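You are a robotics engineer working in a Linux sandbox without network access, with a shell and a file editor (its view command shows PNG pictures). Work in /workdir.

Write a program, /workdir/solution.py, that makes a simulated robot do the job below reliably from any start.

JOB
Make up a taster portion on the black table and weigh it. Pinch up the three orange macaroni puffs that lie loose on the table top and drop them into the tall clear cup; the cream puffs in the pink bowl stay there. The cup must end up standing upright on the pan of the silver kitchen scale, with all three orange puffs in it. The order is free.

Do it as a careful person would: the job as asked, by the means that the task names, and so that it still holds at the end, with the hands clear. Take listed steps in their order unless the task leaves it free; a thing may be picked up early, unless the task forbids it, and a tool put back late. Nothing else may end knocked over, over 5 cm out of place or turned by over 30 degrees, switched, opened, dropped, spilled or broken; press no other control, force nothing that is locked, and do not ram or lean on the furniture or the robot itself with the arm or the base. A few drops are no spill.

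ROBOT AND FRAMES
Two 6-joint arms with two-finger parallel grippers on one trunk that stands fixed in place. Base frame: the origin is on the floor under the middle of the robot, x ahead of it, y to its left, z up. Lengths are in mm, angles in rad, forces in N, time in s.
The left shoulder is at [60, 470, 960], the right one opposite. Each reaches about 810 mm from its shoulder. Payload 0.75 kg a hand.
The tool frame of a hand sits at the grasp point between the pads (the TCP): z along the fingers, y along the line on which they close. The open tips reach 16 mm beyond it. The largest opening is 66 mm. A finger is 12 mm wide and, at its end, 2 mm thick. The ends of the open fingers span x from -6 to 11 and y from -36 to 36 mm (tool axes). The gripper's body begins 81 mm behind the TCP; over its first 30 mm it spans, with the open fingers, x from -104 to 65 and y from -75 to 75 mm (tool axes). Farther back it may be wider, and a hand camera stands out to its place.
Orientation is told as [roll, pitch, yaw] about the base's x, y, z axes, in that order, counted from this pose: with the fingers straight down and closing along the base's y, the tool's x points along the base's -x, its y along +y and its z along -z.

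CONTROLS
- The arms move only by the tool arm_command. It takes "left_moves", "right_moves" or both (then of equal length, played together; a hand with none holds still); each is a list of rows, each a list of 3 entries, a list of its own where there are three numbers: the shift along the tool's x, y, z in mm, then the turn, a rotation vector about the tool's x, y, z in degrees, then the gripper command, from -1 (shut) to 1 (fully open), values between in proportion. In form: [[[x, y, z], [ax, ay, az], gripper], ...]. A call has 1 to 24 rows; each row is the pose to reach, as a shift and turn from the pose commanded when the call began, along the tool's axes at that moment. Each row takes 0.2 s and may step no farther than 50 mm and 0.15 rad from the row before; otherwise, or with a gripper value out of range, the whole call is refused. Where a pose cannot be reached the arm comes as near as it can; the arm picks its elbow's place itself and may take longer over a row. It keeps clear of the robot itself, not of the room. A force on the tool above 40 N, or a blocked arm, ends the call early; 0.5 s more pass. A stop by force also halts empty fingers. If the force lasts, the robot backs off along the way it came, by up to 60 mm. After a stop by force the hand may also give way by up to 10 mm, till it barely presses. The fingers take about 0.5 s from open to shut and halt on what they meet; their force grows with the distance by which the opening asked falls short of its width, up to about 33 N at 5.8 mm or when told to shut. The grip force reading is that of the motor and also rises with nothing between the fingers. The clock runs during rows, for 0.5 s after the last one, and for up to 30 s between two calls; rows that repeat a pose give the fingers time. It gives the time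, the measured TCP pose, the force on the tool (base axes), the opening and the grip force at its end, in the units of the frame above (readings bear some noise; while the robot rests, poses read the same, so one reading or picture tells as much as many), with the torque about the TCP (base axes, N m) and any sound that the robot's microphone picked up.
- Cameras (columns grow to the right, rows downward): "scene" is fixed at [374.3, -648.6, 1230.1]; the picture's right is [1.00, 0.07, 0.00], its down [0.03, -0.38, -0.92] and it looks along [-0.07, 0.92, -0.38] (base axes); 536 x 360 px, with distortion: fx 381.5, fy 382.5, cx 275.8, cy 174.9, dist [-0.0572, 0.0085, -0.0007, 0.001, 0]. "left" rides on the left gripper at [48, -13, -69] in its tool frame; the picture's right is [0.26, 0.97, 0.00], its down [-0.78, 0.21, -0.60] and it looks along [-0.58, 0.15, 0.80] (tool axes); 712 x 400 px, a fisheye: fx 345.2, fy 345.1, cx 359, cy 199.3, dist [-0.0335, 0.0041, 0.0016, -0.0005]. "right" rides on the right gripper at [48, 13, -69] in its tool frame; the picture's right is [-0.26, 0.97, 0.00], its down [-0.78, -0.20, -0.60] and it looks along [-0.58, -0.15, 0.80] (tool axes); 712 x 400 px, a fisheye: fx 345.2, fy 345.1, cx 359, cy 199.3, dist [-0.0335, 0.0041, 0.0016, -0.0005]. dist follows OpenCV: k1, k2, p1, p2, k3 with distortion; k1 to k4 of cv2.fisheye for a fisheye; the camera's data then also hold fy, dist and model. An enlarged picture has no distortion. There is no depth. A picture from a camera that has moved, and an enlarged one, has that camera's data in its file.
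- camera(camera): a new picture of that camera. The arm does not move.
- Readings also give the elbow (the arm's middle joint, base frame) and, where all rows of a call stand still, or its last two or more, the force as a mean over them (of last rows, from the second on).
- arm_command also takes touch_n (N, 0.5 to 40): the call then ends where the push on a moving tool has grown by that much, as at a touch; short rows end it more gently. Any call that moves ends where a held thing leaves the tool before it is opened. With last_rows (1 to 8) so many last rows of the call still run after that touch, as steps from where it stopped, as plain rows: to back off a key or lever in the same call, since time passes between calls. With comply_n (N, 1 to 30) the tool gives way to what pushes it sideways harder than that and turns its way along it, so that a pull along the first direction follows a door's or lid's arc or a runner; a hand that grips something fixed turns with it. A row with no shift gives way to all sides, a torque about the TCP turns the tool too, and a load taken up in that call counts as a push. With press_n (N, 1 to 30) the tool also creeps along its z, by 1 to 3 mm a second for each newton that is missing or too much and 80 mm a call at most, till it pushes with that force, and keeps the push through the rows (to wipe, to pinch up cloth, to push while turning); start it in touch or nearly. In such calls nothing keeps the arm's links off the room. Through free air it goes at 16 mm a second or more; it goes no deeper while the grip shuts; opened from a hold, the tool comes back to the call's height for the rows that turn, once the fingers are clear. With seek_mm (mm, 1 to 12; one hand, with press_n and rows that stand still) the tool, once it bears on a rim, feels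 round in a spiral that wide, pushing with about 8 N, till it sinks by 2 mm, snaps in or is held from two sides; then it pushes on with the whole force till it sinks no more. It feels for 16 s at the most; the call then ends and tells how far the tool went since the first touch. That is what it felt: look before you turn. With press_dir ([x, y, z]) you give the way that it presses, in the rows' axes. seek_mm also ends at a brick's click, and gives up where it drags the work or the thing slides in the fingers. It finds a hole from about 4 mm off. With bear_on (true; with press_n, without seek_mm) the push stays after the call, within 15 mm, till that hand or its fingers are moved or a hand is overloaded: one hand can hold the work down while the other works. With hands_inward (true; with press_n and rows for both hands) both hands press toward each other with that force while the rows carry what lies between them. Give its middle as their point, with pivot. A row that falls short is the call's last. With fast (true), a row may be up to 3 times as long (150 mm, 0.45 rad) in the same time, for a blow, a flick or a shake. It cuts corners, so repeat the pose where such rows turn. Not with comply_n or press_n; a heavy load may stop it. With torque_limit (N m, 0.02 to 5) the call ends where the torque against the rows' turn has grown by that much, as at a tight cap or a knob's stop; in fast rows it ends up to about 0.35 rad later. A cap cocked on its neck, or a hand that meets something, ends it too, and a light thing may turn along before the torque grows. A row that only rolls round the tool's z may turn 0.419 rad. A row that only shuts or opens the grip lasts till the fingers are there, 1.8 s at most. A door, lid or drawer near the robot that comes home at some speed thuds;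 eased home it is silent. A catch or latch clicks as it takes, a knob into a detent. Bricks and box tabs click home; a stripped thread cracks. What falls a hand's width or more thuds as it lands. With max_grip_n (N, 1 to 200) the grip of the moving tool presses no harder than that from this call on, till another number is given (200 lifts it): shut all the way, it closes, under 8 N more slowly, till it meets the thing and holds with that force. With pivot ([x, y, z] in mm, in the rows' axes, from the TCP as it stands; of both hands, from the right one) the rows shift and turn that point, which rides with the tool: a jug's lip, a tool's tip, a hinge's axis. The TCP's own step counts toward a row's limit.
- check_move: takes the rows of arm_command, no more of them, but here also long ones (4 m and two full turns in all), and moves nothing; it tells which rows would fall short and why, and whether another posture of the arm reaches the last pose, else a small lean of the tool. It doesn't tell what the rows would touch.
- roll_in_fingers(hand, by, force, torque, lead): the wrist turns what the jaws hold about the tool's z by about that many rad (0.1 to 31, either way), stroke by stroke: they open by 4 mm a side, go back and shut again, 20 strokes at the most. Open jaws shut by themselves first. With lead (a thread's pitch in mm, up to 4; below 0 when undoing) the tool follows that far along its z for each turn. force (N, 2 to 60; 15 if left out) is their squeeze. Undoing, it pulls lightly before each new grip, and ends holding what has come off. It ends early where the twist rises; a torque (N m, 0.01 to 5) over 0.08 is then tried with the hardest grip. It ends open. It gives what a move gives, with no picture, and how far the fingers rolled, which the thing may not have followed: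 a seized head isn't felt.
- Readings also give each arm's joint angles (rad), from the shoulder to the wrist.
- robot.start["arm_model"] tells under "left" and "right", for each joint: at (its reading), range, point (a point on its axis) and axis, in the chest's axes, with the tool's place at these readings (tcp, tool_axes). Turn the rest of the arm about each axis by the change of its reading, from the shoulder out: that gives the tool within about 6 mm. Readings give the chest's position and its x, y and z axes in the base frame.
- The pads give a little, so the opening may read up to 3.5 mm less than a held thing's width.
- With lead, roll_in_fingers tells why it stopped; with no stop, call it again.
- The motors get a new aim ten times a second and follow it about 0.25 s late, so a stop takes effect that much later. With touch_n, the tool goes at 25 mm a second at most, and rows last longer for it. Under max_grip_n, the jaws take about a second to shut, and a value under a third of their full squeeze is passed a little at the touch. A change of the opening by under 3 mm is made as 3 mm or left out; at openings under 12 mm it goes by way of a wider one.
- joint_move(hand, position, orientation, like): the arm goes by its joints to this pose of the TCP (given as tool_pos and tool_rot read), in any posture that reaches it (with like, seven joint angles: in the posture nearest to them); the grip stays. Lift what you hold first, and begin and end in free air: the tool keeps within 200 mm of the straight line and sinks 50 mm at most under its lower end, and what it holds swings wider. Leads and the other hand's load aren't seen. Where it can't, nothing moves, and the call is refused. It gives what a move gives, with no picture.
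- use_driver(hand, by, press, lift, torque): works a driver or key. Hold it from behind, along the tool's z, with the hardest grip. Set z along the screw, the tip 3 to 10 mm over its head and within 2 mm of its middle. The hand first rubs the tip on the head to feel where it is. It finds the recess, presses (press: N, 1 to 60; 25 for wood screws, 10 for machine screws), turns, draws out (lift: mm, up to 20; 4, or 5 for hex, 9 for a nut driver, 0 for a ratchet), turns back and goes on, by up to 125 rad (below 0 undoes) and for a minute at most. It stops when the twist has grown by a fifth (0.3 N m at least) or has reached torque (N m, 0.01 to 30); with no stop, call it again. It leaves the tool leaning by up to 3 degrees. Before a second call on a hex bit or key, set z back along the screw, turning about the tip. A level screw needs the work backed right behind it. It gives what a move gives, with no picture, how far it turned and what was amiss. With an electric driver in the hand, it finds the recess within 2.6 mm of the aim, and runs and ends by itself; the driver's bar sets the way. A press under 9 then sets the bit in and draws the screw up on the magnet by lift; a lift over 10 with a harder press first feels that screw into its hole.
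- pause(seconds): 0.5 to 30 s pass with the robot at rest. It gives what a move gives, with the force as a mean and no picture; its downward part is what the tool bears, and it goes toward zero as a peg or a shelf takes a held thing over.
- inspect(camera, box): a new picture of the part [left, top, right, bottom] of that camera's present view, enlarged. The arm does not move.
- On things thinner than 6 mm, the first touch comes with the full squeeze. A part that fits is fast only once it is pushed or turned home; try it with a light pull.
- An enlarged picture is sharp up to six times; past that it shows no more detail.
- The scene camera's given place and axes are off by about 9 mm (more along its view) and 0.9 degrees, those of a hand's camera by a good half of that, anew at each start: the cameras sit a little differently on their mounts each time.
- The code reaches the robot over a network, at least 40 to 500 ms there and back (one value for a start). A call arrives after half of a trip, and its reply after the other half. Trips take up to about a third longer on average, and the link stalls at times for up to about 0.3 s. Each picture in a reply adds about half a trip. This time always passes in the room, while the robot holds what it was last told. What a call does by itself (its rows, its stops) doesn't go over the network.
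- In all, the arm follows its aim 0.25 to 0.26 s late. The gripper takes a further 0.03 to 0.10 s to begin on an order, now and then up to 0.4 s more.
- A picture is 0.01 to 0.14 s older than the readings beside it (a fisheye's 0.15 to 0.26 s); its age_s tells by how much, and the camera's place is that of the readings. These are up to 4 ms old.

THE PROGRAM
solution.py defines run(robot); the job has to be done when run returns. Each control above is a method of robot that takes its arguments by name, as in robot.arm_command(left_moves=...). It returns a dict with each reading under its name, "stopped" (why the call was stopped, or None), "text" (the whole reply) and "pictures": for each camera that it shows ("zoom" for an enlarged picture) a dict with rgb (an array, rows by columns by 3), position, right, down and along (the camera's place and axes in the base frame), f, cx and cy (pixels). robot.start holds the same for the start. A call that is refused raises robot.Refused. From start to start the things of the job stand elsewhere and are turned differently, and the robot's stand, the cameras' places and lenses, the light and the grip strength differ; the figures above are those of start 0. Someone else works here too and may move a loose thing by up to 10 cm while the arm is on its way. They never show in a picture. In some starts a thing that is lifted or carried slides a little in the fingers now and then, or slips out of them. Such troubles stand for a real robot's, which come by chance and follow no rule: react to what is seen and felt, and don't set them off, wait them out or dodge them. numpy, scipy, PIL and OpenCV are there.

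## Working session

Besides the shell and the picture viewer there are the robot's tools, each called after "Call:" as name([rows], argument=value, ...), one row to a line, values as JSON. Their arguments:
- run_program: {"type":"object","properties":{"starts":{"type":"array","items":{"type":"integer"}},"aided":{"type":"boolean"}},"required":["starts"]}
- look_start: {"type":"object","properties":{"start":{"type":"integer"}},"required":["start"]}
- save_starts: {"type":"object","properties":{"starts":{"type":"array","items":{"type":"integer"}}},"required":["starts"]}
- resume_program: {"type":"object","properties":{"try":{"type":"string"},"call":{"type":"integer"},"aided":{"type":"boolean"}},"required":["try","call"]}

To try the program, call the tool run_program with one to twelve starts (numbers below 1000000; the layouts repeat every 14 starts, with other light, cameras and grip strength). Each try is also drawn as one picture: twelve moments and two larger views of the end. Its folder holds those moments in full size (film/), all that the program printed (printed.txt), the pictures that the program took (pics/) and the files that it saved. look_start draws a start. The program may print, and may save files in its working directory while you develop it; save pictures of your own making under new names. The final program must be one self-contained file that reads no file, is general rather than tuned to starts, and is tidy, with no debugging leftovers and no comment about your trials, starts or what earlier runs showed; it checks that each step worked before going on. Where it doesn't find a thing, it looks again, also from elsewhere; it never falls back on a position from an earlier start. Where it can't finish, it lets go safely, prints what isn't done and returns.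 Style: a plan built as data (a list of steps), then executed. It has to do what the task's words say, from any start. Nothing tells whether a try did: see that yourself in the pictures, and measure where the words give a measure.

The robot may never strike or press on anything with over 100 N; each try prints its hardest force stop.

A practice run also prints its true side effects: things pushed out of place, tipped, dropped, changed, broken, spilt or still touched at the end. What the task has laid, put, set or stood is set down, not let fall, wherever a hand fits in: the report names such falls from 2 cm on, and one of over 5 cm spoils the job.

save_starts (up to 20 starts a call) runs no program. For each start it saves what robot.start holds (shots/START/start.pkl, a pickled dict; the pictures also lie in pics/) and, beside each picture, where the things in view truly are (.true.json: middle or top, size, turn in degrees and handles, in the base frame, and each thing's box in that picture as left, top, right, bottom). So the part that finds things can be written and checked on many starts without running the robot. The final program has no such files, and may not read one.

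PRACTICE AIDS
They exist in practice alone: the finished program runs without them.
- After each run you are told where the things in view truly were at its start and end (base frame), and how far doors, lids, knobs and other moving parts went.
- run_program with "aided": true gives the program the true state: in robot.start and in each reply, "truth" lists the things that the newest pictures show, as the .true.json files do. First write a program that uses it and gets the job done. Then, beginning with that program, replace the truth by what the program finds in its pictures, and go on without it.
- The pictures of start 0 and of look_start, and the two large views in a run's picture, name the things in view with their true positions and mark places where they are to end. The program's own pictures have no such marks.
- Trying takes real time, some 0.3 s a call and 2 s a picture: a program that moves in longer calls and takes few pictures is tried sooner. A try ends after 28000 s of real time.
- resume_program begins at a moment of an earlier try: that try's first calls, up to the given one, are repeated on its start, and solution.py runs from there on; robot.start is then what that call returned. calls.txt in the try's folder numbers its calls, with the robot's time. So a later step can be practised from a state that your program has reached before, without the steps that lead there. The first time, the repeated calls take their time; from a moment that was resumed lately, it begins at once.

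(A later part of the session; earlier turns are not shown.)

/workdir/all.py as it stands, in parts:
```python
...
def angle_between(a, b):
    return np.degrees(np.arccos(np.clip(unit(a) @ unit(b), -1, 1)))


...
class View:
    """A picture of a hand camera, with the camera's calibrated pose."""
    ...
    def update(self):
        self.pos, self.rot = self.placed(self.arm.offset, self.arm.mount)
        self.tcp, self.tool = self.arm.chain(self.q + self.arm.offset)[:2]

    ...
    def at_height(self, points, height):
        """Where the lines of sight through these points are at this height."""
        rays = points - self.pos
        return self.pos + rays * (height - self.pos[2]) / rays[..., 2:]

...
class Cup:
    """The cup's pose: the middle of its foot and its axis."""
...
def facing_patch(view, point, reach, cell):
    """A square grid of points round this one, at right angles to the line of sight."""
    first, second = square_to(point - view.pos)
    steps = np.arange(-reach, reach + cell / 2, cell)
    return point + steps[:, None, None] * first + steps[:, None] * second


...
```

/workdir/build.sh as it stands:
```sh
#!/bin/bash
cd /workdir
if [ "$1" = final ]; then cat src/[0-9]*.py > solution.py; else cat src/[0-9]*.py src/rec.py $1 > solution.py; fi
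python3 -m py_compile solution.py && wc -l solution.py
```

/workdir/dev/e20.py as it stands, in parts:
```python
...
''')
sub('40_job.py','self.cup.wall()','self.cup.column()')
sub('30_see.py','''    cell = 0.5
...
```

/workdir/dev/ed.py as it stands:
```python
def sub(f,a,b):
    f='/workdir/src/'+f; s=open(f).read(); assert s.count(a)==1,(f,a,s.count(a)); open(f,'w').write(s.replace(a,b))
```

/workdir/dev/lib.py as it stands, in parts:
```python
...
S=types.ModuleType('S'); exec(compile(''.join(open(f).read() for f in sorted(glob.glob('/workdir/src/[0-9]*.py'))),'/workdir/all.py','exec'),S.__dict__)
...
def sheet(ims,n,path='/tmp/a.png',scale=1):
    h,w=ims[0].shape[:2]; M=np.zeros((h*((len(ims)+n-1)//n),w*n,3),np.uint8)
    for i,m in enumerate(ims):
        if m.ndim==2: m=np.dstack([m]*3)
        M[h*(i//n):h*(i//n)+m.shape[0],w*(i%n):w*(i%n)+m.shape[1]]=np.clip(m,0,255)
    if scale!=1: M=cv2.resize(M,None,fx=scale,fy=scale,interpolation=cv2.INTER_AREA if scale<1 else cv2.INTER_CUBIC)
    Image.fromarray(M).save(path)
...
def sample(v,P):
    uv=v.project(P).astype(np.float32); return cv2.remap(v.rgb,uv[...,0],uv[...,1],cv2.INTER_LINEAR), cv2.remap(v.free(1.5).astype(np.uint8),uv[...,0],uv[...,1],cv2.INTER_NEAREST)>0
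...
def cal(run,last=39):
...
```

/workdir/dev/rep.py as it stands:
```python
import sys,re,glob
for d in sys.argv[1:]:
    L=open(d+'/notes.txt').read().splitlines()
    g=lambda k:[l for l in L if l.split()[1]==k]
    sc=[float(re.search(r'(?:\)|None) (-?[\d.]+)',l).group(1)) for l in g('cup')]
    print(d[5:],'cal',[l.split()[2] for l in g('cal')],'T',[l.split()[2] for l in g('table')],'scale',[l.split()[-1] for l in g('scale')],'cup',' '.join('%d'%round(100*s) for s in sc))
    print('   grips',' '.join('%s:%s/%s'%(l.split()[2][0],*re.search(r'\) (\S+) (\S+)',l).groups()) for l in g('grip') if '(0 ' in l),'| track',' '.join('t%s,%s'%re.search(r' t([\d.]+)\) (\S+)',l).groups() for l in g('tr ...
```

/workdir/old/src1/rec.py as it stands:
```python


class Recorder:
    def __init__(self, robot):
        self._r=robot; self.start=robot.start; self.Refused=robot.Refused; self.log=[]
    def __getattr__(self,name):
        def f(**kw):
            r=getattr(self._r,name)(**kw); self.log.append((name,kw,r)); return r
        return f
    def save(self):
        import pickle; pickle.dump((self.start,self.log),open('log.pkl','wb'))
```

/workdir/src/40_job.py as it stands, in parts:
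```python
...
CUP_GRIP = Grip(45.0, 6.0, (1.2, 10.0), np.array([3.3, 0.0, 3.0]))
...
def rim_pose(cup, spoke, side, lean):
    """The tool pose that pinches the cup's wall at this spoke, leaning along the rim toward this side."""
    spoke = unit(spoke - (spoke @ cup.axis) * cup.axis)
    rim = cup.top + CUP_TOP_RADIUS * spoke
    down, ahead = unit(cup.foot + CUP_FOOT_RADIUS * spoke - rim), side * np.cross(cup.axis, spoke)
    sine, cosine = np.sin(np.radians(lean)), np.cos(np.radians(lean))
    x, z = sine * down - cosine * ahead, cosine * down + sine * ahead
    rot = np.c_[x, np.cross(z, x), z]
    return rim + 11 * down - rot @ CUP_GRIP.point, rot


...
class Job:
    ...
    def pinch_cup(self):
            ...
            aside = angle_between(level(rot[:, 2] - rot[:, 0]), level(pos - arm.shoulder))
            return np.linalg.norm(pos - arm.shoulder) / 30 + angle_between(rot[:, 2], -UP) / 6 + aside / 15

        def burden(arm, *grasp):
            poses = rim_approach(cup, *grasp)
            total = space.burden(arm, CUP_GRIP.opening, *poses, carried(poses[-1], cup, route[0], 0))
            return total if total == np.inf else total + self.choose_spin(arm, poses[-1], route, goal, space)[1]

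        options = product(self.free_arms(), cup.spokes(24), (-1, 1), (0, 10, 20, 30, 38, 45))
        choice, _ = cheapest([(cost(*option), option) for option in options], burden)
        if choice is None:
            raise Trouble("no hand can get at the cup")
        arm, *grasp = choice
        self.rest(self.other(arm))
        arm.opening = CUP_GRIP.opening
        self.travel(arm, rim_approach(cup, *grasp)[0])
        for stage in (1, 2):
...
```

```bash
cd /workdir && python3 dev/rep.py runs/010_start8 runs/012_start26 runs/010_start12 | grep grips | cut -c1-200; cp -r src src_cand2; cd dev && python3 - <<'EOF'
from ed import sub
sub('40_job.py','''    return rim + 11 * down - rot @ CUP_GRIP.point, rot''','''    depth = np.interp(lean, (45, 56), (11, 4))      # the flatter the fingers, the sooner they meet the rim behind
    return rim + depth * down - rot @ CUP_GRIP.point, rot''')
sub('40_job.py','(0, 10, 20, 30, 38, 45))','(56,))')
EOF
cd .. && ./build.sh
```

```text
   grips l:6.3/7.7 r:13.5/4.7 r:13.9/3.4 r:13.5/5.8 | track t8.4,6.3 t7.7,6.3 t0.2,6.3 t4.8,5.5 t0.5,5.5 t0.1,5.5 t0.2,5.5 t0.1,5.5 | n ['1', '2', '3', '3'] 
   grips l:4.1/6.6 r:14.4/4.4 r:13.9/4.5 l:14.9/2.8 | track t5.0,4.1 t5.1,4.1 t0.5,4.1 t1.6,4.1 t0.1,4.1 t0.3,4.1 t0.1,4.1 t0.3,4.1 | n ['1', '2', '3', '3'] 
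   grips l:3.8/7.7 r:14.8/2.8 r:14.0/3.9 l:14.8/3.1 | track t5.6,3.8 t5.5,3.8 t0.1,3.8 t1.4,3.5 t0.1,3.5 t0.2,3.5 t0.1,3.5 t0.5,3.5 | n ['1', '2', '3', '3'] ['110 !! FAILED drop puff 2 into the cup (N
1474 solution.py
```

Call:
run_program(starts=[8,12,22], aided=true)

```text
start 8: the program ran to its end; ended at 1022 s after 512 calls; force stops 0; side effects: none; picture: runs/019_start8/film.png
truly, at the start (base frame, mm): macaroni puff middle [326.0, -129.0, 728.0], turned 140.0 degrees; clear cup middle [637.0, 70.0, 795.0], turned 12.0 degrees; macaroni puff middle [283.0, -22.0, 728.0], turned -70.0 degrees; macaroni puff middle [444.0, -40.0, 728.0], turned -83.0 degrees; kitchen scale pan top [380.0, 148.0, 738.0], turned 0.0 degrees; kitchen scale middle [380.0, 130.0, 729.0], turned 0.0 degrees; fan rotor middle [577.0, -91.0, 825.0], turned to -0.0 degrees (shut 0.0, open 360.0); fan head middle [579.0, -93.0, 822.0], turned to 42.0 degrees (shut 0.0, open 60.0); clear tub middle [345.0, 308.0, 752.0], turned -89.0 degrees; zip bag middle [314.0, 302.0, 725.0]; zip bag middle [340.0, 308.0, 725.0]; kitchen scale tare button middle [435.0, 44.0, 739.0], slid to -0.0 (shut 0.0, open 2.0); zip bag middle [294.0, 314.0, 724.0]; zip bag middle [295.0, 318.0, 726.0]; zip bag middle [345.0, 320.0, 727.0]; zip bag middle [383.0, 323.0, 725.0]
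truly, at the end (base frame, mm): macaroni puff middle [389.0, 145.0, 750.0], turned -96.0 degrees; clear cup middle [379.0, 148.0, 813.0], turned -33.0 degrees; macaroni puff middle [366.0, 149.0, 750.0], turned -174.0 degrees; macaroni puff middle [373.0, 135.0, 750.0], turned -7.0 degrees; kitchen scale pan top [380.0, 148.0, 738.0], turned 0.0 degrees; clear tub middle [345.0, 308.0, 752.0], turned -89.0 degrees; zip bag middle [295.0, 318.0, 726.0]; zip bag middle [314.0, 302.0, 725.0]; zip bag middle [294.0, 314.0, 724.0]; zip bag middle [340.0, 308.0, 725.0]; zip bag middle [345.0, 320.0, 727.0]; zip bag middle [383.0, 323.0, 725.0]; zip bag middle [390.0, 325.0, 724.0]; kitchen scale middle [380.0, 130.0, 729.0], turned 0.0 degrees; macaroni puff middle [318.0, 439.0, 731.0], turned -70.0 degrees; macaroni puff middle [354.0, 437.0, 731.0], turned -45.0 degrees
truly, parts that move: fan rotor turns from 0 (shut) to 360 (open) degrees: -0 at the start, -0 to -0 on the way, -0 at the end; fan head turns from 0 (shut) to 60 (open) degrees: 42 at the start, 42 to 42 on the way, 42 at the end; kitchen scale tare button slides from 0 (shut) to 2 (open) mm: -0 at the start, -0 to -0 on the way, -0 at the end; box front flap turns from 0 (shut) to 170 (open) degrees: -0 at the start, -0 to -0 on the way, -0 at the end; box back flap turns from 0 (shut) to 170 (open) degrees: -0 at the start, -0 to -0 on the way, -0 at the end; fan switch slides from 0 (shut) to 14 (open) mm: 0 at the start, 0 to 0 on the way, 0 at the end
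drop puff 3 into the cup: the puff does not show in the cup
find puff 3: no loose puff is to be seen
find puff 3: no loose puff is to be seen
find puff 3: no loose puff is to be seen
find puff 3: no loose puff is to be seen
find puff 3: no loose puff is to be seen
pinch up puff 3: no hand can get at a loose puff
find puff 3: no loose puff is to be seen
find puff 3: no loose puff is to be seen
Not done: find puff 3; pinch up puff 3; drop puff 3 into the cup; withdraw and check the result

start 12: the program ran to its end; ended at 466 s after 253 calls; force stops 0; side effects: none; picture: runs/019_start12/film.png
truly, at the start (base frame, mm): macaroni puff middle [311.0, -83.0, 728.0], turned -65.0 degrees; clear cup middle [662.0, 149.0, 795.0], turned 136.0 degrees; macaroni puff middle [349.0, -91.0, 728.0], turned -179.0 degrees; macaroni puff middle [449.0, 7.0, 728.0], turned 166.0 degrees; kitchen scale pan top [380.0, 198.0, 738.0], turned 0.0 degrees; kitchen scale middle [380.0, 180.0, 729.0], turned 0.0 degrees; kitchen scale tare button middle [435.0, 94.0, 739.0], slid to -0.0 (shut 0.0, open 2.0); clear tub middle [345.0, 358.0, 752.0], turned -89.0 degrees; fan rotor middle [577.0, -41.0, 825.0], turned to -0.0 degrees (shut 0.0, open 360.0); zip bag middle [340.0, 358.0, 725.0]; zip bag middle [314.0, 352.0, 725.0]; fan head middle [579.0, -43.0, 822.0], turned to 42.0 degrees (shut 0.0, open 60.0); zip bag middle [294.0, 364.0, 724.0]; zip bag middle [295.0, 368.0, 726.0]; zip bag middle [345.0, 370.0, 727.0]; zip bag middle [383.0, 373.0, 725.0]
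truly, at the end (base frame, mm): macaroni puff middle [380.0, 210.0, 749.0], turned 149.0 degrees; clear cup middle [380.0, 195.0, 813.0], turned 173.0 degrees; macaroni puff middle [367.0, 196.0, 750.0], turned -86.0 degrees; macaroni puff middle [390.0, 185.0, 749.0], turned 120.0 degrees; kitchen scale pan top [380.0, 198.0, 738.0], turned 0.0 degrees; clear tub middle [345.0, 358.0, 752.0], turned -89.0 degrees; zip bag middle [314.0, 352.0, 725.0]; zip bag middle [295.0, 368.0, 726.0]; zip bag middle [294.0, 364.0, 724.0]; zip bag middle [340.0, 358.0, 725.0]; zip bag middle [345.0, 370.0, 727.0]; kitchen scale middle [380.0, 180.0, 729.0], turned 0.0 degrees; zip bag middle [383.0, 373.0, 725.0]; zip bag middle [390.0, 375.0, 724.0]; macaroni puff middle [318.0, 489.0, 731.0], turned -70.0 degrees; macaroni puff middle [302.0, 497.0, 731.0], turned -65.0 degrees
truly, parts that move: kitchen scale tare button slides from 0 (shut) to 2 (open) mm: -0 at the start, -0 to -0 on the way, -0 at the end; fan rotor turns from 0 (shut) to 360 (open) degrees: -0 at the start, -0 to -0 on the way, -0 at the end; fan head turns from 0 (shut) to 60 (open) degrees: 42 at the start, 42 to 42 on the way, 42 at the end; box front flap turns from 0 (shut) to 170 (open) degrees: -0 at the start, -0 to -0 on the way, -0 at the end; box back flap turns from 0 (shut) to 170 (open) degrees: -0 at the start, -0 to -0 on the way, -0 at the end; fan switch slides from 0 (shut) to 14 (open) mm: 0 at the start, 0 to 0 on the way, 0 at the end
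pinch the cup's rim: the cup is not where it was
pinch the cup's rim: the cup is not where it was
pinch the cup's rim: the cup is not where it was
Done: the cup stands on the pan with the three orange puffs in it.

start 22: the program ran to its end; ended at 218 s after 139 calls; force stops 0; side effects: none; picture: runs/019_start22/film.png
truly, at the start (base frame, mm): macaroni puff middle [326.0, -129.0, 728.0], turned 140.0 degrees; clear cup middle [637.0, 70.0, 795.0], turned 12.0 degrees; macaroni puff middle [283.0, -22.0, 728.0], turned -70.0 degrees; macaroni puff middle [444.0, -40.0, 728.0], turned -83.0 degrees; kitchen scale pan top [380.0, 148.0, 738.0], turned 0.0 degrees; kitchen scale middle [380.0, 130.0, 729.0], turned 0.0 degrees; fan rotor middle [577.0, -91.0, 825.0], turned to -0.0 degrees (shut 0.0, open 360.0); kitchen scale tare button middle [435.0, 44.0, 739.0], slid to -0.0 (shut 0.0, open 2.0); fan head middle [579.0, -93.0, 822.0], turned to 42.0 degrees (shut 0.0, open 60.0); clear tub middle [344.0, 308.0, 752.0], turned -89.0 degrees; zip bag middle [340.0, 308.0, 725.0]; zip bag middle [314.0, 302.0, 725.0]; zip bag middle [294.0, 314.0, 724.0]; zip bag middle [295.0, 318.0, 726.0]; zip bag middle [345.0, 320.0, 727.0]; zip bag middle [382.0, 323.0, 725.0]
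truly, at the end (base frame, mm): macaroni puff middle [383.0, 141.0, 749.0], turned -40.0 degrees; clear cup middle [387.0, 140.0, 813.0], turned -18.0 degrees; macaroni puff middle [395.0, 153.0, 750.0], turned 36.0 degrees; macaroni puff middle [395.0, 132.0, 749.0], turned 121.0 degrees; kitchen scale pan top [380.0, 148.0, 738.0], turned 0.0 degrees; clear tub middle [344.0, 308.0, 752.0], turned -89.0 degrees; zip bag middle [295.0, 318.0, 726.0]; zip bag middle [314.0, 302.0, 725.0]; zip bag middle [294.0, 314.0, 724.0]; zip bag middle [340.0, 308.0, 725.0]; zip bag middle [345.0, 320.0, 727.0]; zip bag middle [382.0, 323.0, 725.0]; zip bag middle [390.0, 325.0, 724.0]; kitchen scale middle [380.0, 130.0, 729.0], turned 0.0 degrees; macaroni puff middle [318.0, 439.0, 731.0], turned -70.0 degrees; macaroni puff middle [302.0, 447.0, 731.0], turned -65.0 degrees
truly, parts that move: fan rotor turns from 0 (shut) to 360 (open) degrees: -0 at the start, -0 to -0 on the way, -0 at the end; kitchen scale tare button slides from 0 (shut) to 2 (open) mm: -0 at the start, -0 to -0 on the way, -0 at the end; fan head turns from 0 (shut) to 60 (open) degrees: 42 at the start, 42 to 42 on the way, 42 at the end; fan switch slides from 0 (shut) to 14 (open) mm: 0 at the start, 0 to 0 on the way, 0 at the end; box front flap turns from 0 (shut) to 170 (open) degrees: -0 at the start, -0 to -0 on the way, -0 at the end; box back flap turns from 0 (shut) to 170 (open) degrees: -0 at the start, -0 to -0 on the way, -0 at the end
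Done: the cup stands on the pan with the three orange puffs in it.
```

```bash
cd /workdir && grep -E "count|puffs|FAILED" runs/019_start8/notes.txt | head -24 | cut -c1-150; echo; sed -n 6,60p runs/019_start12/notes.txt | grep -E "cup |grip|track|FAIL" | head -14 | cut -c1-140; python3 dev/rep.py runs/019_start8 runs/019_start22 runs/019_start12| grep grips | cut -c1-170; cd dev; cat > d27.py <<'EOF'
from lib import *
import re
from scipy import ndimage
run='019_start8'; st,log,arms,views=cal(run); L=open(f'/workdir/runs/{run}/notes.txt').read().splitlines(); link=arms['left'].link; ims=[]; ms=[]
for i,l in enumerate(L):
    if l.split()[1]=='count' and len(ims)<6:
        n=int(l.split()[0]); foot=[float(x) for x in re.search(r'\[(.*?)\]',[x for x in L[:i] if 'Cup(' in x][-1]).group(1).split()]
        name,kw,r=log[n-1]
        for _,_,q in log[:n]: link.state.update(q)
        view=S.View(arms[kw['camera']],r['pictures']['zoom']); cup=S.Cup(foot)
        cell=0.5; middle=cup.foot+11*S.UP; grid=S.facing_patch(view,middle,30,cell)
        _,_,orange,free=view.sample(grid)
        inside=np.linalg.norm(view.at_height(grid,middle[2])-middle,axis=-1)<27
        mask=ndimage.binary_opening((cv2.GaussianBlur(orange,(0,0),1.5)>0.5)&free&inside,iterations=3)
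        print(n,mask.sum()*cell**2/S.PUFF_AREA,round(S.angle_between(view.pos-middle,S.UP)))
        ims.append(cv2.resize(sample(view,grid)[0],None,fx=2,fy=2)); ms.append(cv2.resize(np.uint8(np.dstack([orange*255,mask*255,inside*90])),None,fx=2,fy=2))
sheet(ims+ms,6)
EOF
python3 d27.py
```

```text
76 puffs ([ 325.8 -130.8  728.2] [443.5 -41.3 727.6] [282.3 -23.5 728.5])
95 count 1
113 count 2
131 count 2
135 count 2
138 count 2
142 count 2
143 !! FAILED drop puff 3 into the cup (None None)
179 puffs ()
181 count 2
184 count 2
187 count 2
191 count 2
192 !! FAILED find puff 3 (None None)
222 puffs ()
224 count 2
227 count 2
230 count 2
234 count 2
235 !! FAILED find puff 3 (None None)
271 puffs ()
273 count 2
276 count 2
279 count 2

37 == find the cup 67.2
37 cup Cup([662.5 145.  724.8] t0.0) 0.4 (((662.0 149.0 795.0) 0)) 16
40 cup None 0.19 (((662.0 149.0 795.0) 0)) 1
40 cup None 0.19 (((662.0 149.0 795.0) 0)) 1
40 !! FAILED pinch the cup's rim (None None)
41 == find the cup 95.7
77 cup Cup([663.6 145.3 724.3] t0.0) 0.48 (((662.0 149.0 795.0) 0)) 16
79 cup None 0.17 (((662.0 149.0 795.0) 0)) 1
79 cup None 0.17 (((662.0 149.0 795.0) 0)) 1
79 !! FAILED pinch the cup's rim (None None)
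80 == find the cup 186.4
110 cup Cup([663.8 145.2 724.1] t0.0) 0.5 (((662.0 149.0 795.0) 0)) 14
112 cup None 0.17 (((662.0 149.0 795.0) 0)) 1
112 cup None 0.17 (((662.0 149.0 795.0) 0)) 1
   grips l:6.1/7.6 r:13.7/3.8 r:13.5/6.2 r:13.5/5.7 | track t4.1,6.1 t3.9,6.1 t1.4,6.1 t2.8,6.1 t4.4,6.1 t2.6,4.9 t0.4,4.9 t0.4,4.9 | n ['1', '2', '2', '2', '2', '2', '2'
   grips l:4.1/12.1 r:13.6/4.1 r:13.6/5.6 r:13.9/4.0 | track t4.2,4.1 t4.4,4.1 t0.4,4.1 t0.6,4.1 t0.2,4.1 t0.5,4.1 t0.4,4.1 t0.5,4.1 | n ['1', '2', '3', '3'] 
   grips l:3.5/7.8 r:14.8/2.6 r:14.0/3.5 l:14.8/3.8 | track t2.1,3.5 t2.2,3.8 t0.2,3.8 t0.3,3.8 t0.2,3.8 t0.6,3.8 t0.3,3.8 t0.4,3.8 | n ['1', '2', '3', '3'] ["40 !! FAILE
95 0.7333333333333333 31
113 1.4787037037037036 31
131 2.112037037037037 31
135 1.8287037037037037 12
138 1.4805555555555556 25
142 1.8138888888888889 25
```

View /tmp/a.png

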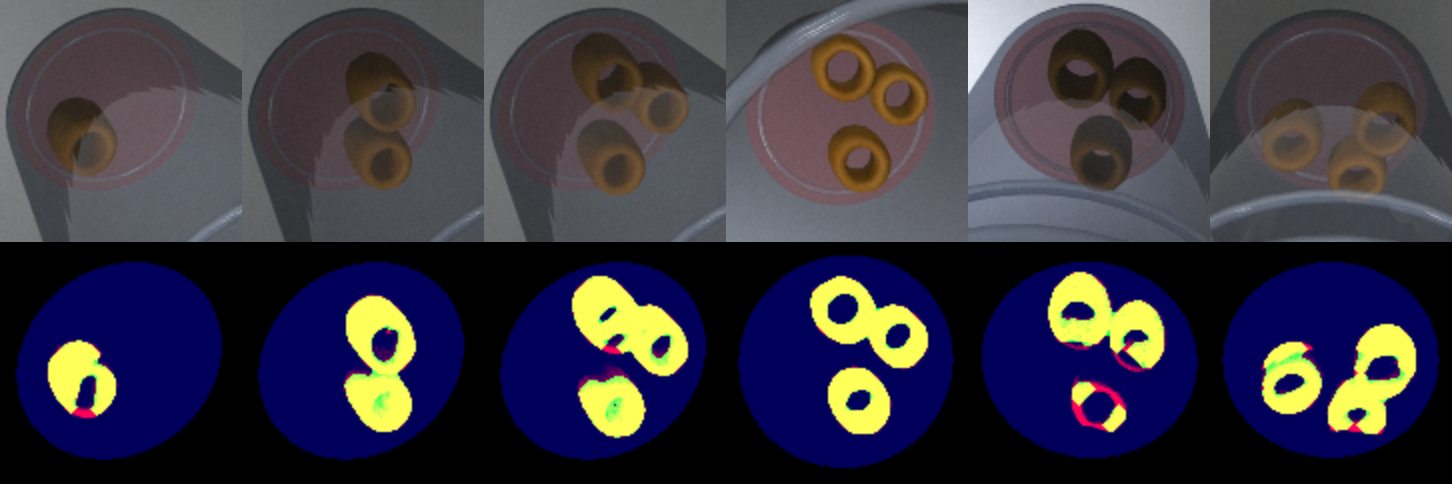

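```bash
cd /workdir && ls && diff -r src src_cand2; md5sum solution.py final_candidate_2.py; wc -l src/*.py; cat build.sh
```

```text
__pycache__
all.py
build.sh
dev
final_candidate_1.py
final_candidate_2.py
old
pics
runs
shots
solution.py
src
src_before_ctx4
src_cand2
start0
tools_list.py
diff -r src/40_job.py src_cand2/40_job.py
55,56c55
<     depth = np.interp(lean, (45, 56), (11, 4))      # the flatter the fingers, the sooner they meet the rim behind
<     return rim + depth * down - rot @ CUP_GRIP.point, rot
---
>     return rim + 11 * down - rot @ CUP_GRIP.point, rot
322c321
<         options = product(self.free_arms(), cup.spokes(24), (-1, 1), (56,))
---
>         options = product(self.free_arms(), cup.spokes(24), (-1, 1), (0, 10, 20, 30, 38, 45))
d0263a36d0a8f878f38039d2a06746d8  solution.py
5947dbb7fe095f09d39ed9b7ac49d513  final_candidate_2.py
  399 src/10_core.py
   12 src/15_things.py
  103 src/20_calib.py
  356 src/30_see.py
  554 src/40_job.py
   33 src/fault.py
   50 src/rec.py
 1507 total
#!/bin/bash
cd /workdir
if [ "$1" = final ]; then cat src/[0-9]*.py > solution.py; else cat src/[0-9]*.py src/rec.py $1 > solution.py; fi
python3 -m py_compile solution.py && wc -l solution.py
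```

```bash
cd /workdir && cat src/30_see.py
```

```text
# ---------------------------------------------------------------- mapping the table

def stereo_points(a, b):
    """Points of the surfaces that both views show."""
    step, width = np.radians(0.25), np.linalg.norm(b.pos - a.pos)
    base = (b.pos - a.pos) / width
    side = unit(np.cross(a.rot[:, 2] + b.rot[:, 2], base))
    along, about = np.meshgrid(np.arange(-340, 240) * step, np.arange(-260, 260) * step)
    rays = np.sin(along)[..., None] * base + np.cos(along)[..., None] * (
        np.cos(about)[..., None] * np.cross(base, side) + np.sin(about)[..., None] * side)
    details, seen = [], []
    for view in (a, b):
        bright, _, _, free = view.sample(view.pos + 100 * rays)
        around = cv2.GaussianBlur(bright * free, (0, 0), 6) / (cv2.GaussianBlur(np.float32(free), (0, 0), 6) + 1e-6)
        details.append((bright - around) * free)
        seen.append(np.float32(free))
    matcher = cv2.StereoSGBM_create(0, 128, 5, P1=200, P2=1200, disp12MaxDiff=1, preFilterCap=31, uniquenessRatio=12,
                                    speckleWindowSize=40, speckleRange=2, mode=cv2.STEREO_SGBM_MODE_SGBM_3WAY)
    shift = matcher.compute(*[np.clip(128 + 200 * d, 0, 255).astype(np.uint8) for d in details]) / 16
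    rows, columns = np.indices(shift.shape)
    twins = np.dstack([columns - shift, rows])
    slope_a, slope_b = np.gradient(details[0], axis=1), np.gradient(lookup(details[1], twins), axis=1)
    both, aa, bb = (cv2.blur(p, (7, 7)) for p in (slope_a * slope_b, slope_a ** 2, slope_b ** 2))
    good = ((shift > 8) & (both > 0.65 * np.sqrt((aa + 2e-5) * (bb + 2e-5)))
            & (cv2.erode(seen[0] * lookup(seen[1], twins), np.ones((9, 9))) > 0.99))
    parallax = shift[good] * step
    return a.pos + rays[good] * (width * np.cos(along[good] - parallax) / np.sin(parallax))[:, None]


def map_table(views):
    """The table's height, and points of whatever stands well above it."""
    clouds = [stereo_points(a, b) for a, b in combinations(views, 2)
              if 40 < np.linalg.norm(a.pos - b.pos) < 140 and angle_between(a.rot[:, 2], b.rot[:, 2]) < 60]
    clouds = [c[((c > (*REGION[:, 0], 400)) & (c < (*REGION[:, 1], 1000))).all(1)] for c in clouds]
    clouds = [c[np.unique(np.round(c / 4), axis=0, return_index=True)[1]] for c in clouds if len(c)]
    if len(clouds) < 5:
        raise Trouble("too little of the table shows")
    points = np.concatenate(clouds)
    votes = sum(np.isfinite(cKDTree(c).query(points, distance_upper_bound=7)[0]).astype(int) for c in clouds)
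    points = points[votes >= 3]
    if len(points) < 2000:
        raise Trouble("too little of the table shows")
    table = np.bincount(points[:, 2].round().astype(int)).argmax()
    table = np.median(points[np.abs(points[:, 2] - table) < 5, 2])
    return table, points[points[:, 2] > table + 30]


def level_grid(height, cell):
    """Points of a level plane over the region within reach."""
    x, y = np.meshgrid(np.arange(*REGION[0], cell), np.arange(*REGION[1], cell), indexing="ij")
    return np.dstack([x, y, np.full(x.shape, height)])


def matched(image, offsets, weights):
    """For each cell the weighted sum of the image at these offsets (in cells) from it."""
    offsets = np.round(offsets).astype(int)
    reach = np.abs(offsets).max()
    kernel = np.zeros((2 * reach + 1,) * 2, np.float32)
    np.add.at(kernel, tuple(offsets.T + reach), weights)
    return cv2.filter2D(np.float32(image), -1, kernel, borderType=cv2.BORDER_CONSTANT)


def peaks(score, count, apart):
    """The cells of the highest local maxima."""
    cells = np.argwhere(score == ndimage.maximum_filter(score, 2 * apart + 1))
    return [tuple(cell) for cell in cells[np.argsort(-score[tuple(cells.T)])[:count]]]


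# ---------------------------------------------------------------- the scale

class Scale:
    """The scale's pose: the middle of its top, and the heading from its display to its pan."""

    def __init__(self, middle, yaw):
        self.middle, self.yaw = np.array(middle, float), yaw
        self.axes = np.array([toward(yaw), toward(yaw + 90)])
        self.pan = self.middle + PAN_SHIFT * self.axes[0]

    def patch(self, along, across):
        return self.middle + np.array(list(product(along, across))) @ self.axes

    def covers(self, point):
        return (np.abs(self.axes @ (point - self.middle)) < SCALE_HALF_SIZE).all()

    def outline(self):
        """Points of the straight parts of its edge, and their inward normals."""
        points, normals = [], []
        for axis, sign in product((0, 1), (-1, 1)):
            for along in np.arange(15 - SCALE_HALF_SIZE[1 - axis], SCALE_HALF_SIZE[1 - axis] - 14, 3):
                points.append(sign * SCALE_HALF_SIZE[axis] * self.axes[axis] + along * self.axes[1 - axis])
                normals.append(-sign * self.axes[axis])
        return self.middle + np.array(points), np.array(normals)


def scale_score(views, scale):
    """The share of the scale's visible edge at which it is brighter within than without."""
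    points, normals = scale.outline()
    borne = total = 0
    for view in views:
        bright, _, _, free = view.sample(points + np.array([5, -5])[:, None, None] * normals)
        borne += (np.tanh((bright[0] - bright[1]) / 0.2) * free.all(0)).sum()
        total += free.all(0).sum()
    return borne / max(total, 0.6 * len(points))


def find_scale(views, table):
    """The bright rectangle of the scale's size, or None. The end with more detail has the display."""
    cell = 3.0
    grid = level_grid(table + SCALE_HEIGHT, cell)
    slopes, count = 0, 1
    for view in views:
        bright, _, _, free = view.sample(grid)
        slope = np.array(np.gradient(cv2.GaussianBlur(bright, (0, 0), 0.7)))
        free = cv2.erode(np.uint8(free), np.ones((5, 5)))
        slopes, count = slopes + free * slope / (np.linalg.norm(slope, axis=0) + 0.05), count + free
    slopes = slopes / count
    found = []
    for yaw in range(0, 180, 3):
        points, normals = Scale(np.zeros(3), yaw).outline()
        score = sum(matched(slopes[k], points[:, :2] / cell, normals[:, k]) for k in (0, 1))
        found.append((score.max(), Scale(grid[np.unravel_index(score.argmax(), score.shape)], yaw)))
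    scale = max(found, key=lambda entry: entry[0])[1]
    if scale_score(views, scale) < SCALE_SURE:
        return None
    detail = np.linalg.norm(slopes, axis=0)
    ends = [Scale(scale.middle, scale.yaw + flip) for flip in (0, 180)]
    cells = [(end.patch(range(-96, -72, 3), range(-66, 67, 3)) - grid[0, 0])[:, :2] / cell for end in ends]
    return ends[np.argmax([ndimage.map_coordinates(detail, c.T, order=1).mean() for c in cells])]


# ---------------------------------------------------------------- the cup

class Cup:
    """The cup's pose: the middle of its foot and its axis."""

    def __init__(self, foot, axis=UP):
        self.foot, self.axis = np.array(foot, float), unit(axis)
        self.top = self.foot + CUP_HEIGHT * self.axis
        self.tilt = angle_between(self.axis, UP)

    def spokes(self, count):
        angle = np.linspace(0, 2 * np.pi, count, endpoint=False)
        return np.c_[np.cos(angle), np.sin(angle)] @ np.array(square_to(self.axis))

    def circles(self, count):
        """Points and tangents of the two rings and of the foot's edge."""
        spokes = self.spokes(count)
        points = [self.foot + z * self.axis + r * spokes for z, r in CUP_RINGS + [(1.0, CUP_FOOT_RADIUS)]]
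        return np.array(points), np.cross(self.axis, spokes)

    def column(self):
        """Points of the rim and of all that is below it."""
        return (np.linspace(self.foot, self.top, 16)[:, None] + CUP_TOP_RADIUS * self.spokes(32)).reshape(-1, 3)

    def encloses(self, points, margin):
        along = (points - self.foot) @ self.axis
        across = np.linalg.norm(points - self.foot - along[..., None] * self.axis, axis=-1)
        radius = np.interp(along, (0, CUP_HEIGHT), (CUP_FOOT_RADIUS, CUP_TOP_RADIUS))
        return (along > -margin) & (along < CUP_HEIGHT + margin) & (across < radius + margin)

    def moved(self, old, new):
        """This cup after a tool that holds it has gone from one pose to another."""
        swing = new[1] @ old[1].T
        return Cup(new[0] + swing @ (self.foot - old[0]), swing @ self.axis)


def cup_evidence(view, cup, reach):
    """How well the cup's circles show at offsets across them, up to reach (mm)."""
    points, tangents = cup.circles(72)
    across = unit(np.cross(points - view.pos, tangents))
    across *= np.sign((across * (points - points.mean(1, keepdims=True))).sum(-1, keepdims=True))
    gap = 6
    offsets = 0.5 * np.arange(-round(2 * reach) - gap, round(2 * reach) + gap + 1)
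    bright, pink, _, free = view.sample(points[:, :, None] + across[:, :, None] * offsets[:, None])
    seen = free[..., :-2 * gap] & free[..., 2 * gap:]
    inner, middle, outer = bright[:2, :, :-2 * gap], bright[:2, :, gap:-gap], bright[:2, :, 2 * gap:]
    ridge = np.maximum(middle - np.maximum(inner, outer), 0.7 * (np.minimum(inner, outer) - middle))
    edge = pink[2:, :, gap - 3:-gap - 3] - pink[2:, :, gap + 3:3 - gap]
    strength = np.tanh(np.maximum(np.concatenate([ridge / 0.15, edge / 0.04]), 0))
    return points, across, offsets[gap:-gap], strength * seen, seen


def cup_score(views, cup):
    """The share of the cup's visible circles that the pictures bear out, less what shows just beside them."""
    borne, total = 0.0, 30
    for view in views:
        _, _, offsets, strength, seen = cup_evidence(view, cup, 5.5)
        inside, on, outside = (strength[..., np.abs(offsets - at) <= 1].max(-1) for at in (-4.5, 0, 4.5))
        seen = seen[..., np.abs(offsets) <= 1].any(-1)
        borne, total = borne + (on - (inside + outside) / 2)[seen].sum(), total + seen.sum()
    return borne / total


def refine_cup(views, cup, keep_axis):
    """Move the cup till its circles lie on what the pictures show."""
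    for reach in (7, 5, 3.5, 2.5, 2, 1.5):
        slopes, misses, weights = [], [], []
        for view in views:
            points, across, offsets, strength, _ = cup_evidence(view, cup, reach)
            rated = strength * np.exp(-0.5 * (offsets / reach) ** 2)
            power = strength ** 2 * (np.abs(offsets - offsets[rated.argmax(-1)][..., None]) <= 1.5)
            misses.append(((power * offsets).sum(-1) / (power.sum(-1) + 1e-9)).ravel())
            slopes.append(np.concatenate([across, np.cross(points - cup.top, across)], -1).reshape(-1, 6))
            weights.append((power.max(-1) * 150 / np.linalg.norm(points - view.pos, axis=-1)).ravel())
        slopes, misses, weights = map(np.concatenate, (slopes, misses, weights))
        damping = np.diag([0.3] * 3 + [1e12 if keep_axis else 300.0] * 3)
        step = np.zeros(6)
        for _ in range(4):
            trust = weights / (1 + ((misses - slopes @ step) / (0.35 * reach)) ** 2)
            step = np.linalg.solve(slopes.T @ (slopes * trust[:, None]) + damping, slopes.T @ (trust * misses))
        axis = cup.axis if keep_axis else turn(step[3:]) @ cup.axis
        cup = Cup(cup.top + step[:3] - CUP_HEIGHT * axis, axis)
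    return cup


def best_cup(views, guesses, keep_axis, to_beat=CUP_SURE):
    """The guess that, once refined, the pictures bear out best; None if none beats this score."""
    cups = [refine_cup(views, guess, keep_axis) for guess in guesses]
    scores = [cup_score(views, cup) for cup in cups]
    return cups[np.argmax(scores)] if max(scores) > to_beat else None


def cup_near(views, cup):
    """The standing cup that these views together, or else one of them, show near this one; or None."""
    guesses = [Cup(cup.foot)] + [Cup(cup.foot + 8 * toward(yaw)) for yaw in range(0, 360, 90)]
    found = (best_cup(some, guesses, keep_axis=True) for some in [views] + [[view] for view in views])
    return next(filter(None, found), None)


def find_cup(views, table):
    """Search for the two white rings of a cup that stands on the table or on the scale; None if none shows."""
    cell = 3.0
    lines = []
    for view in views:
        bright, free = view.layers[..., 0], view.layers[..., 3]
        line = np.tanh(cv2.morphologyEx(bright, cv2.MORPH_TOPHAT, np.ones((7, 7))) / 0.2)
        lines.append(np.dstack([line * free, free]))

    def ring_score(height, radius):
        grid = level_grid(height, cell)
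        total = sum(lookup(line, view.project(grid)) for view, line in zip(views, lines))
        mean = total[..., 0] / (total[..., 1] + 2)
        return matched(mean - cv2.blur(mean, (7, 7)), [radius / cell * toward(yaw)[:2] for yaw in range(0, 360, 5)], 1)

    guesses = []
    for floor in (table, table + SCALE_HEIGHT):
        score = sum(ring_score(floor + height, radius) for height, radius in CUP_RINGS)
        guesses += [Cup(level_grid(floor, cell)[at]) for at in peaks(score, 3, 8)]
    return best_cup(views, guesses, keep_axis=True)


# ---------------------------------------------------------------- the puffs

def orange_patches(view):
    """The pixels of each solid orange patch that lies apart from other warm colours."""
    r, g, b = cv2.GaussianBlur(view.rgb.astype(np.float32), (0, 0), 0.8).transpose(2, 0, 1)
    warmth = r - b
    warm = (warmth > 0.3 * r + 8) & (r > 1.08 * g) & (g > b + 0.2 * warmth)
    tinted = (r - g > 0.2 * r + 8) | warm
    free = view.free(0.5)
    free[[0, -1]] = free[:, [0, -1]] = False
    _, labels, stats, _ = cv2.connectedComponentsWithStats(warm.astype(np.uint8))
    for i in np.flatnonzero((stats[1:, 4] > 20) & (stats[1:, 4] < 9000)) + 1:
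        x, y, w, h = stats[i, :4]
        box = np.s_[max(y - 12, 0):y + h + 12, max(x - 12, 0):x + w + 12]
        blob = labels[box] == i
        blob &= warmth[box] > 0.4 * np.percentile(warmth[box][blob], 70)
        hull = cv2.convexHull(np.argwhere(blob)[:, ::-1].astype(np.int32))
        solid = cv2.fillConvexPoly(np.zeros(blob.shape, np.uint8), hull, 1)
        around = (cv2.dilate(solid, np.ones((13, 13))) > 0) & (cv2.dilate(solid, np.ones((7, 7))) == 0)
        lone = around.any() and tinted[box][around].mean() < 0.3
        if lone and blob.sum() > max(15, 0.6 * solid.sum()) and free[box][solid > 0].all():
            yield np.argwhere(solid)[:, ::-1] + [box[1].start, box[0].start]


def orange_spots(view):
    """Round patches, or round parts of them: for each its ray and the distance at which a puff looks that large."""
    for pixels, count in product(orange_patches(view), range(1, PUFF_COUNT + 1)):
        rays = view.rays(pixels)
        labels = cv2.kmeans(np.float32(rays), count, None, (cv2.TERM_CRITERIA_MAX_ITER, 10, 0), 3,
                            cv2.KMEANS_PP_CENTERS)[1].ravel()
        parts = [rays[labels == label] for label in range(count)]
        spreads = np.sqrt(np.maximum([np.linalg.eigvalsh(np.cov(part.T, bias=True))[1:] for part in parts], 1e-12))
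        if (spreads[:, 1] < 1.55 * spreads[:, 0]).all():
            for part, spread in zip(parts, spreads):
                yield unit(part.mean(0)), np.sqrt(PUFF_AREA / (4 * np.pi * spread.prod()))


def find_puffs(views, table, scale):
    """The middles of the puffs that several views show lying on the table or on the scale."""
    sightings = []
    for view in views:
        for (ray, distance), floor in product(orange_spots(view), (table, scale.middle[2])):
            reach = (floor + PUFF_RADIUS - view.pos[2]) / min(ray[2], -1e-3)
            place = view.pos + reach * ray
            if 0.75 < distance / reach < 1.35 and scale.covers(place) == (floor > table):
                sightings.append((place, ray, reach))
    puffs = []
    while sightings:
        places, rays, reaches = map(np.array, zip(*sightings))
        close = np.linalg.norm(places[:, None] - places, axis=-1) < 7
        group = close[close.sum(1).argmax()]
        sightings = [s for s, place in zip(sightings, places) if np.linalg.norm(place - places[group].mean(0)) > 12]
        if (rays[group] @ rays[group].T).min() > np.cos(np.radians(10)):
            continue
        blind = (np.eye(3) - rays[group, :, None] * rays[group, None]) * (300 / reaches[group, None, None]) ** 2
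        blind += np.diag([0, 0, 0.1])
        puff = np.linalg.solve(blind.sum(0), np.einsum("nij,nj->i", blind, places[group]))
        if abs(puff[2] - places[group, 2].mean()) < 4:
            puffs.append(puff)
    return puffs


def facing_patch(view, point, reach, cell):
    """A square grid of points round this one, at right angles to the line of sight."""
    first, second = square_to(point - view.pos)
    steps = np.arange(-reach, reach + cell / 2, cell)
    return point + steps[:, None, None] * first + steps[:, None] * second


def box_round(view, point, reach):
    """The part of the picture that shows what is within reach of this point: left, top, right, bottom."""
    corners = view.project(facing_patch(view, point, reach, 2 * reach)).reshape(-1, 2)
    return np.clip([corners.min(0), corners.max(0)], 0, view.rgb.shape[1::-1]).round().astype(int).ravel().tolist()


def disc(radius, inner=0.0):
    """The offsets of the cells within this radius (in cells) and not within the inner one."""
    cells = np.indices((2 * int(radius) + 1,) * 2).reshape(2, -1).T - int(radius)
    distance = np.linalg.norm(cells, axis=1)
    return cells[(distance <= radius) & (distance >= inner)]


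def puff_near(view, place):
    """The middle of the puff that shows near this place, or None. If glare pales part of it, the place stands."""
    grid = facing_patch(view, place, 26, 1.0)
    _, _, orange, free = view.sample(grid)
    body, around = disc(PUFF_RADIUS + 1.5), disc(PUFF_RADIUS + 6, PUFF_RADIUS + 3)
    score = matched(orange * free, body, 1 / len(body)) - matched(orange * free, around, 0.5 / len(around))
    score, grid = score[14:-14, 14:-14], grid[14:-14, 14:-14]
    if score.max() < 0.45:
        return place if score.max() > 0.15 else None
    return view.at_height(grid[score > 0.93 * score.max()].mean(0), place[2])


def puffs_in(view, cup):
    """How many puffs this view shows on the cup's floor."""
    cell = 0.5
    middle = cup.foot + (PUFF_RADIUS + 3) * UP
    grid = facing_patch(view, middle, CUP_FOOT_RADIUS + 4, cell)
    _, _, orange, free = view.sample(grid)
    inside = np.linalg.norm(view.at_height(grid, middle[2]) - middle, axis=-1) < CUP_FOOT_RADIUS + 1
    mask = ndimage.binary_opening((cv2.GaussianBlur(orange, (0, 0), 1.5) > 0.5) & free & inside, iterations=3)
    return int(mask.sum() * cell ** 2 / PUFF_AREA + 0.75)
```

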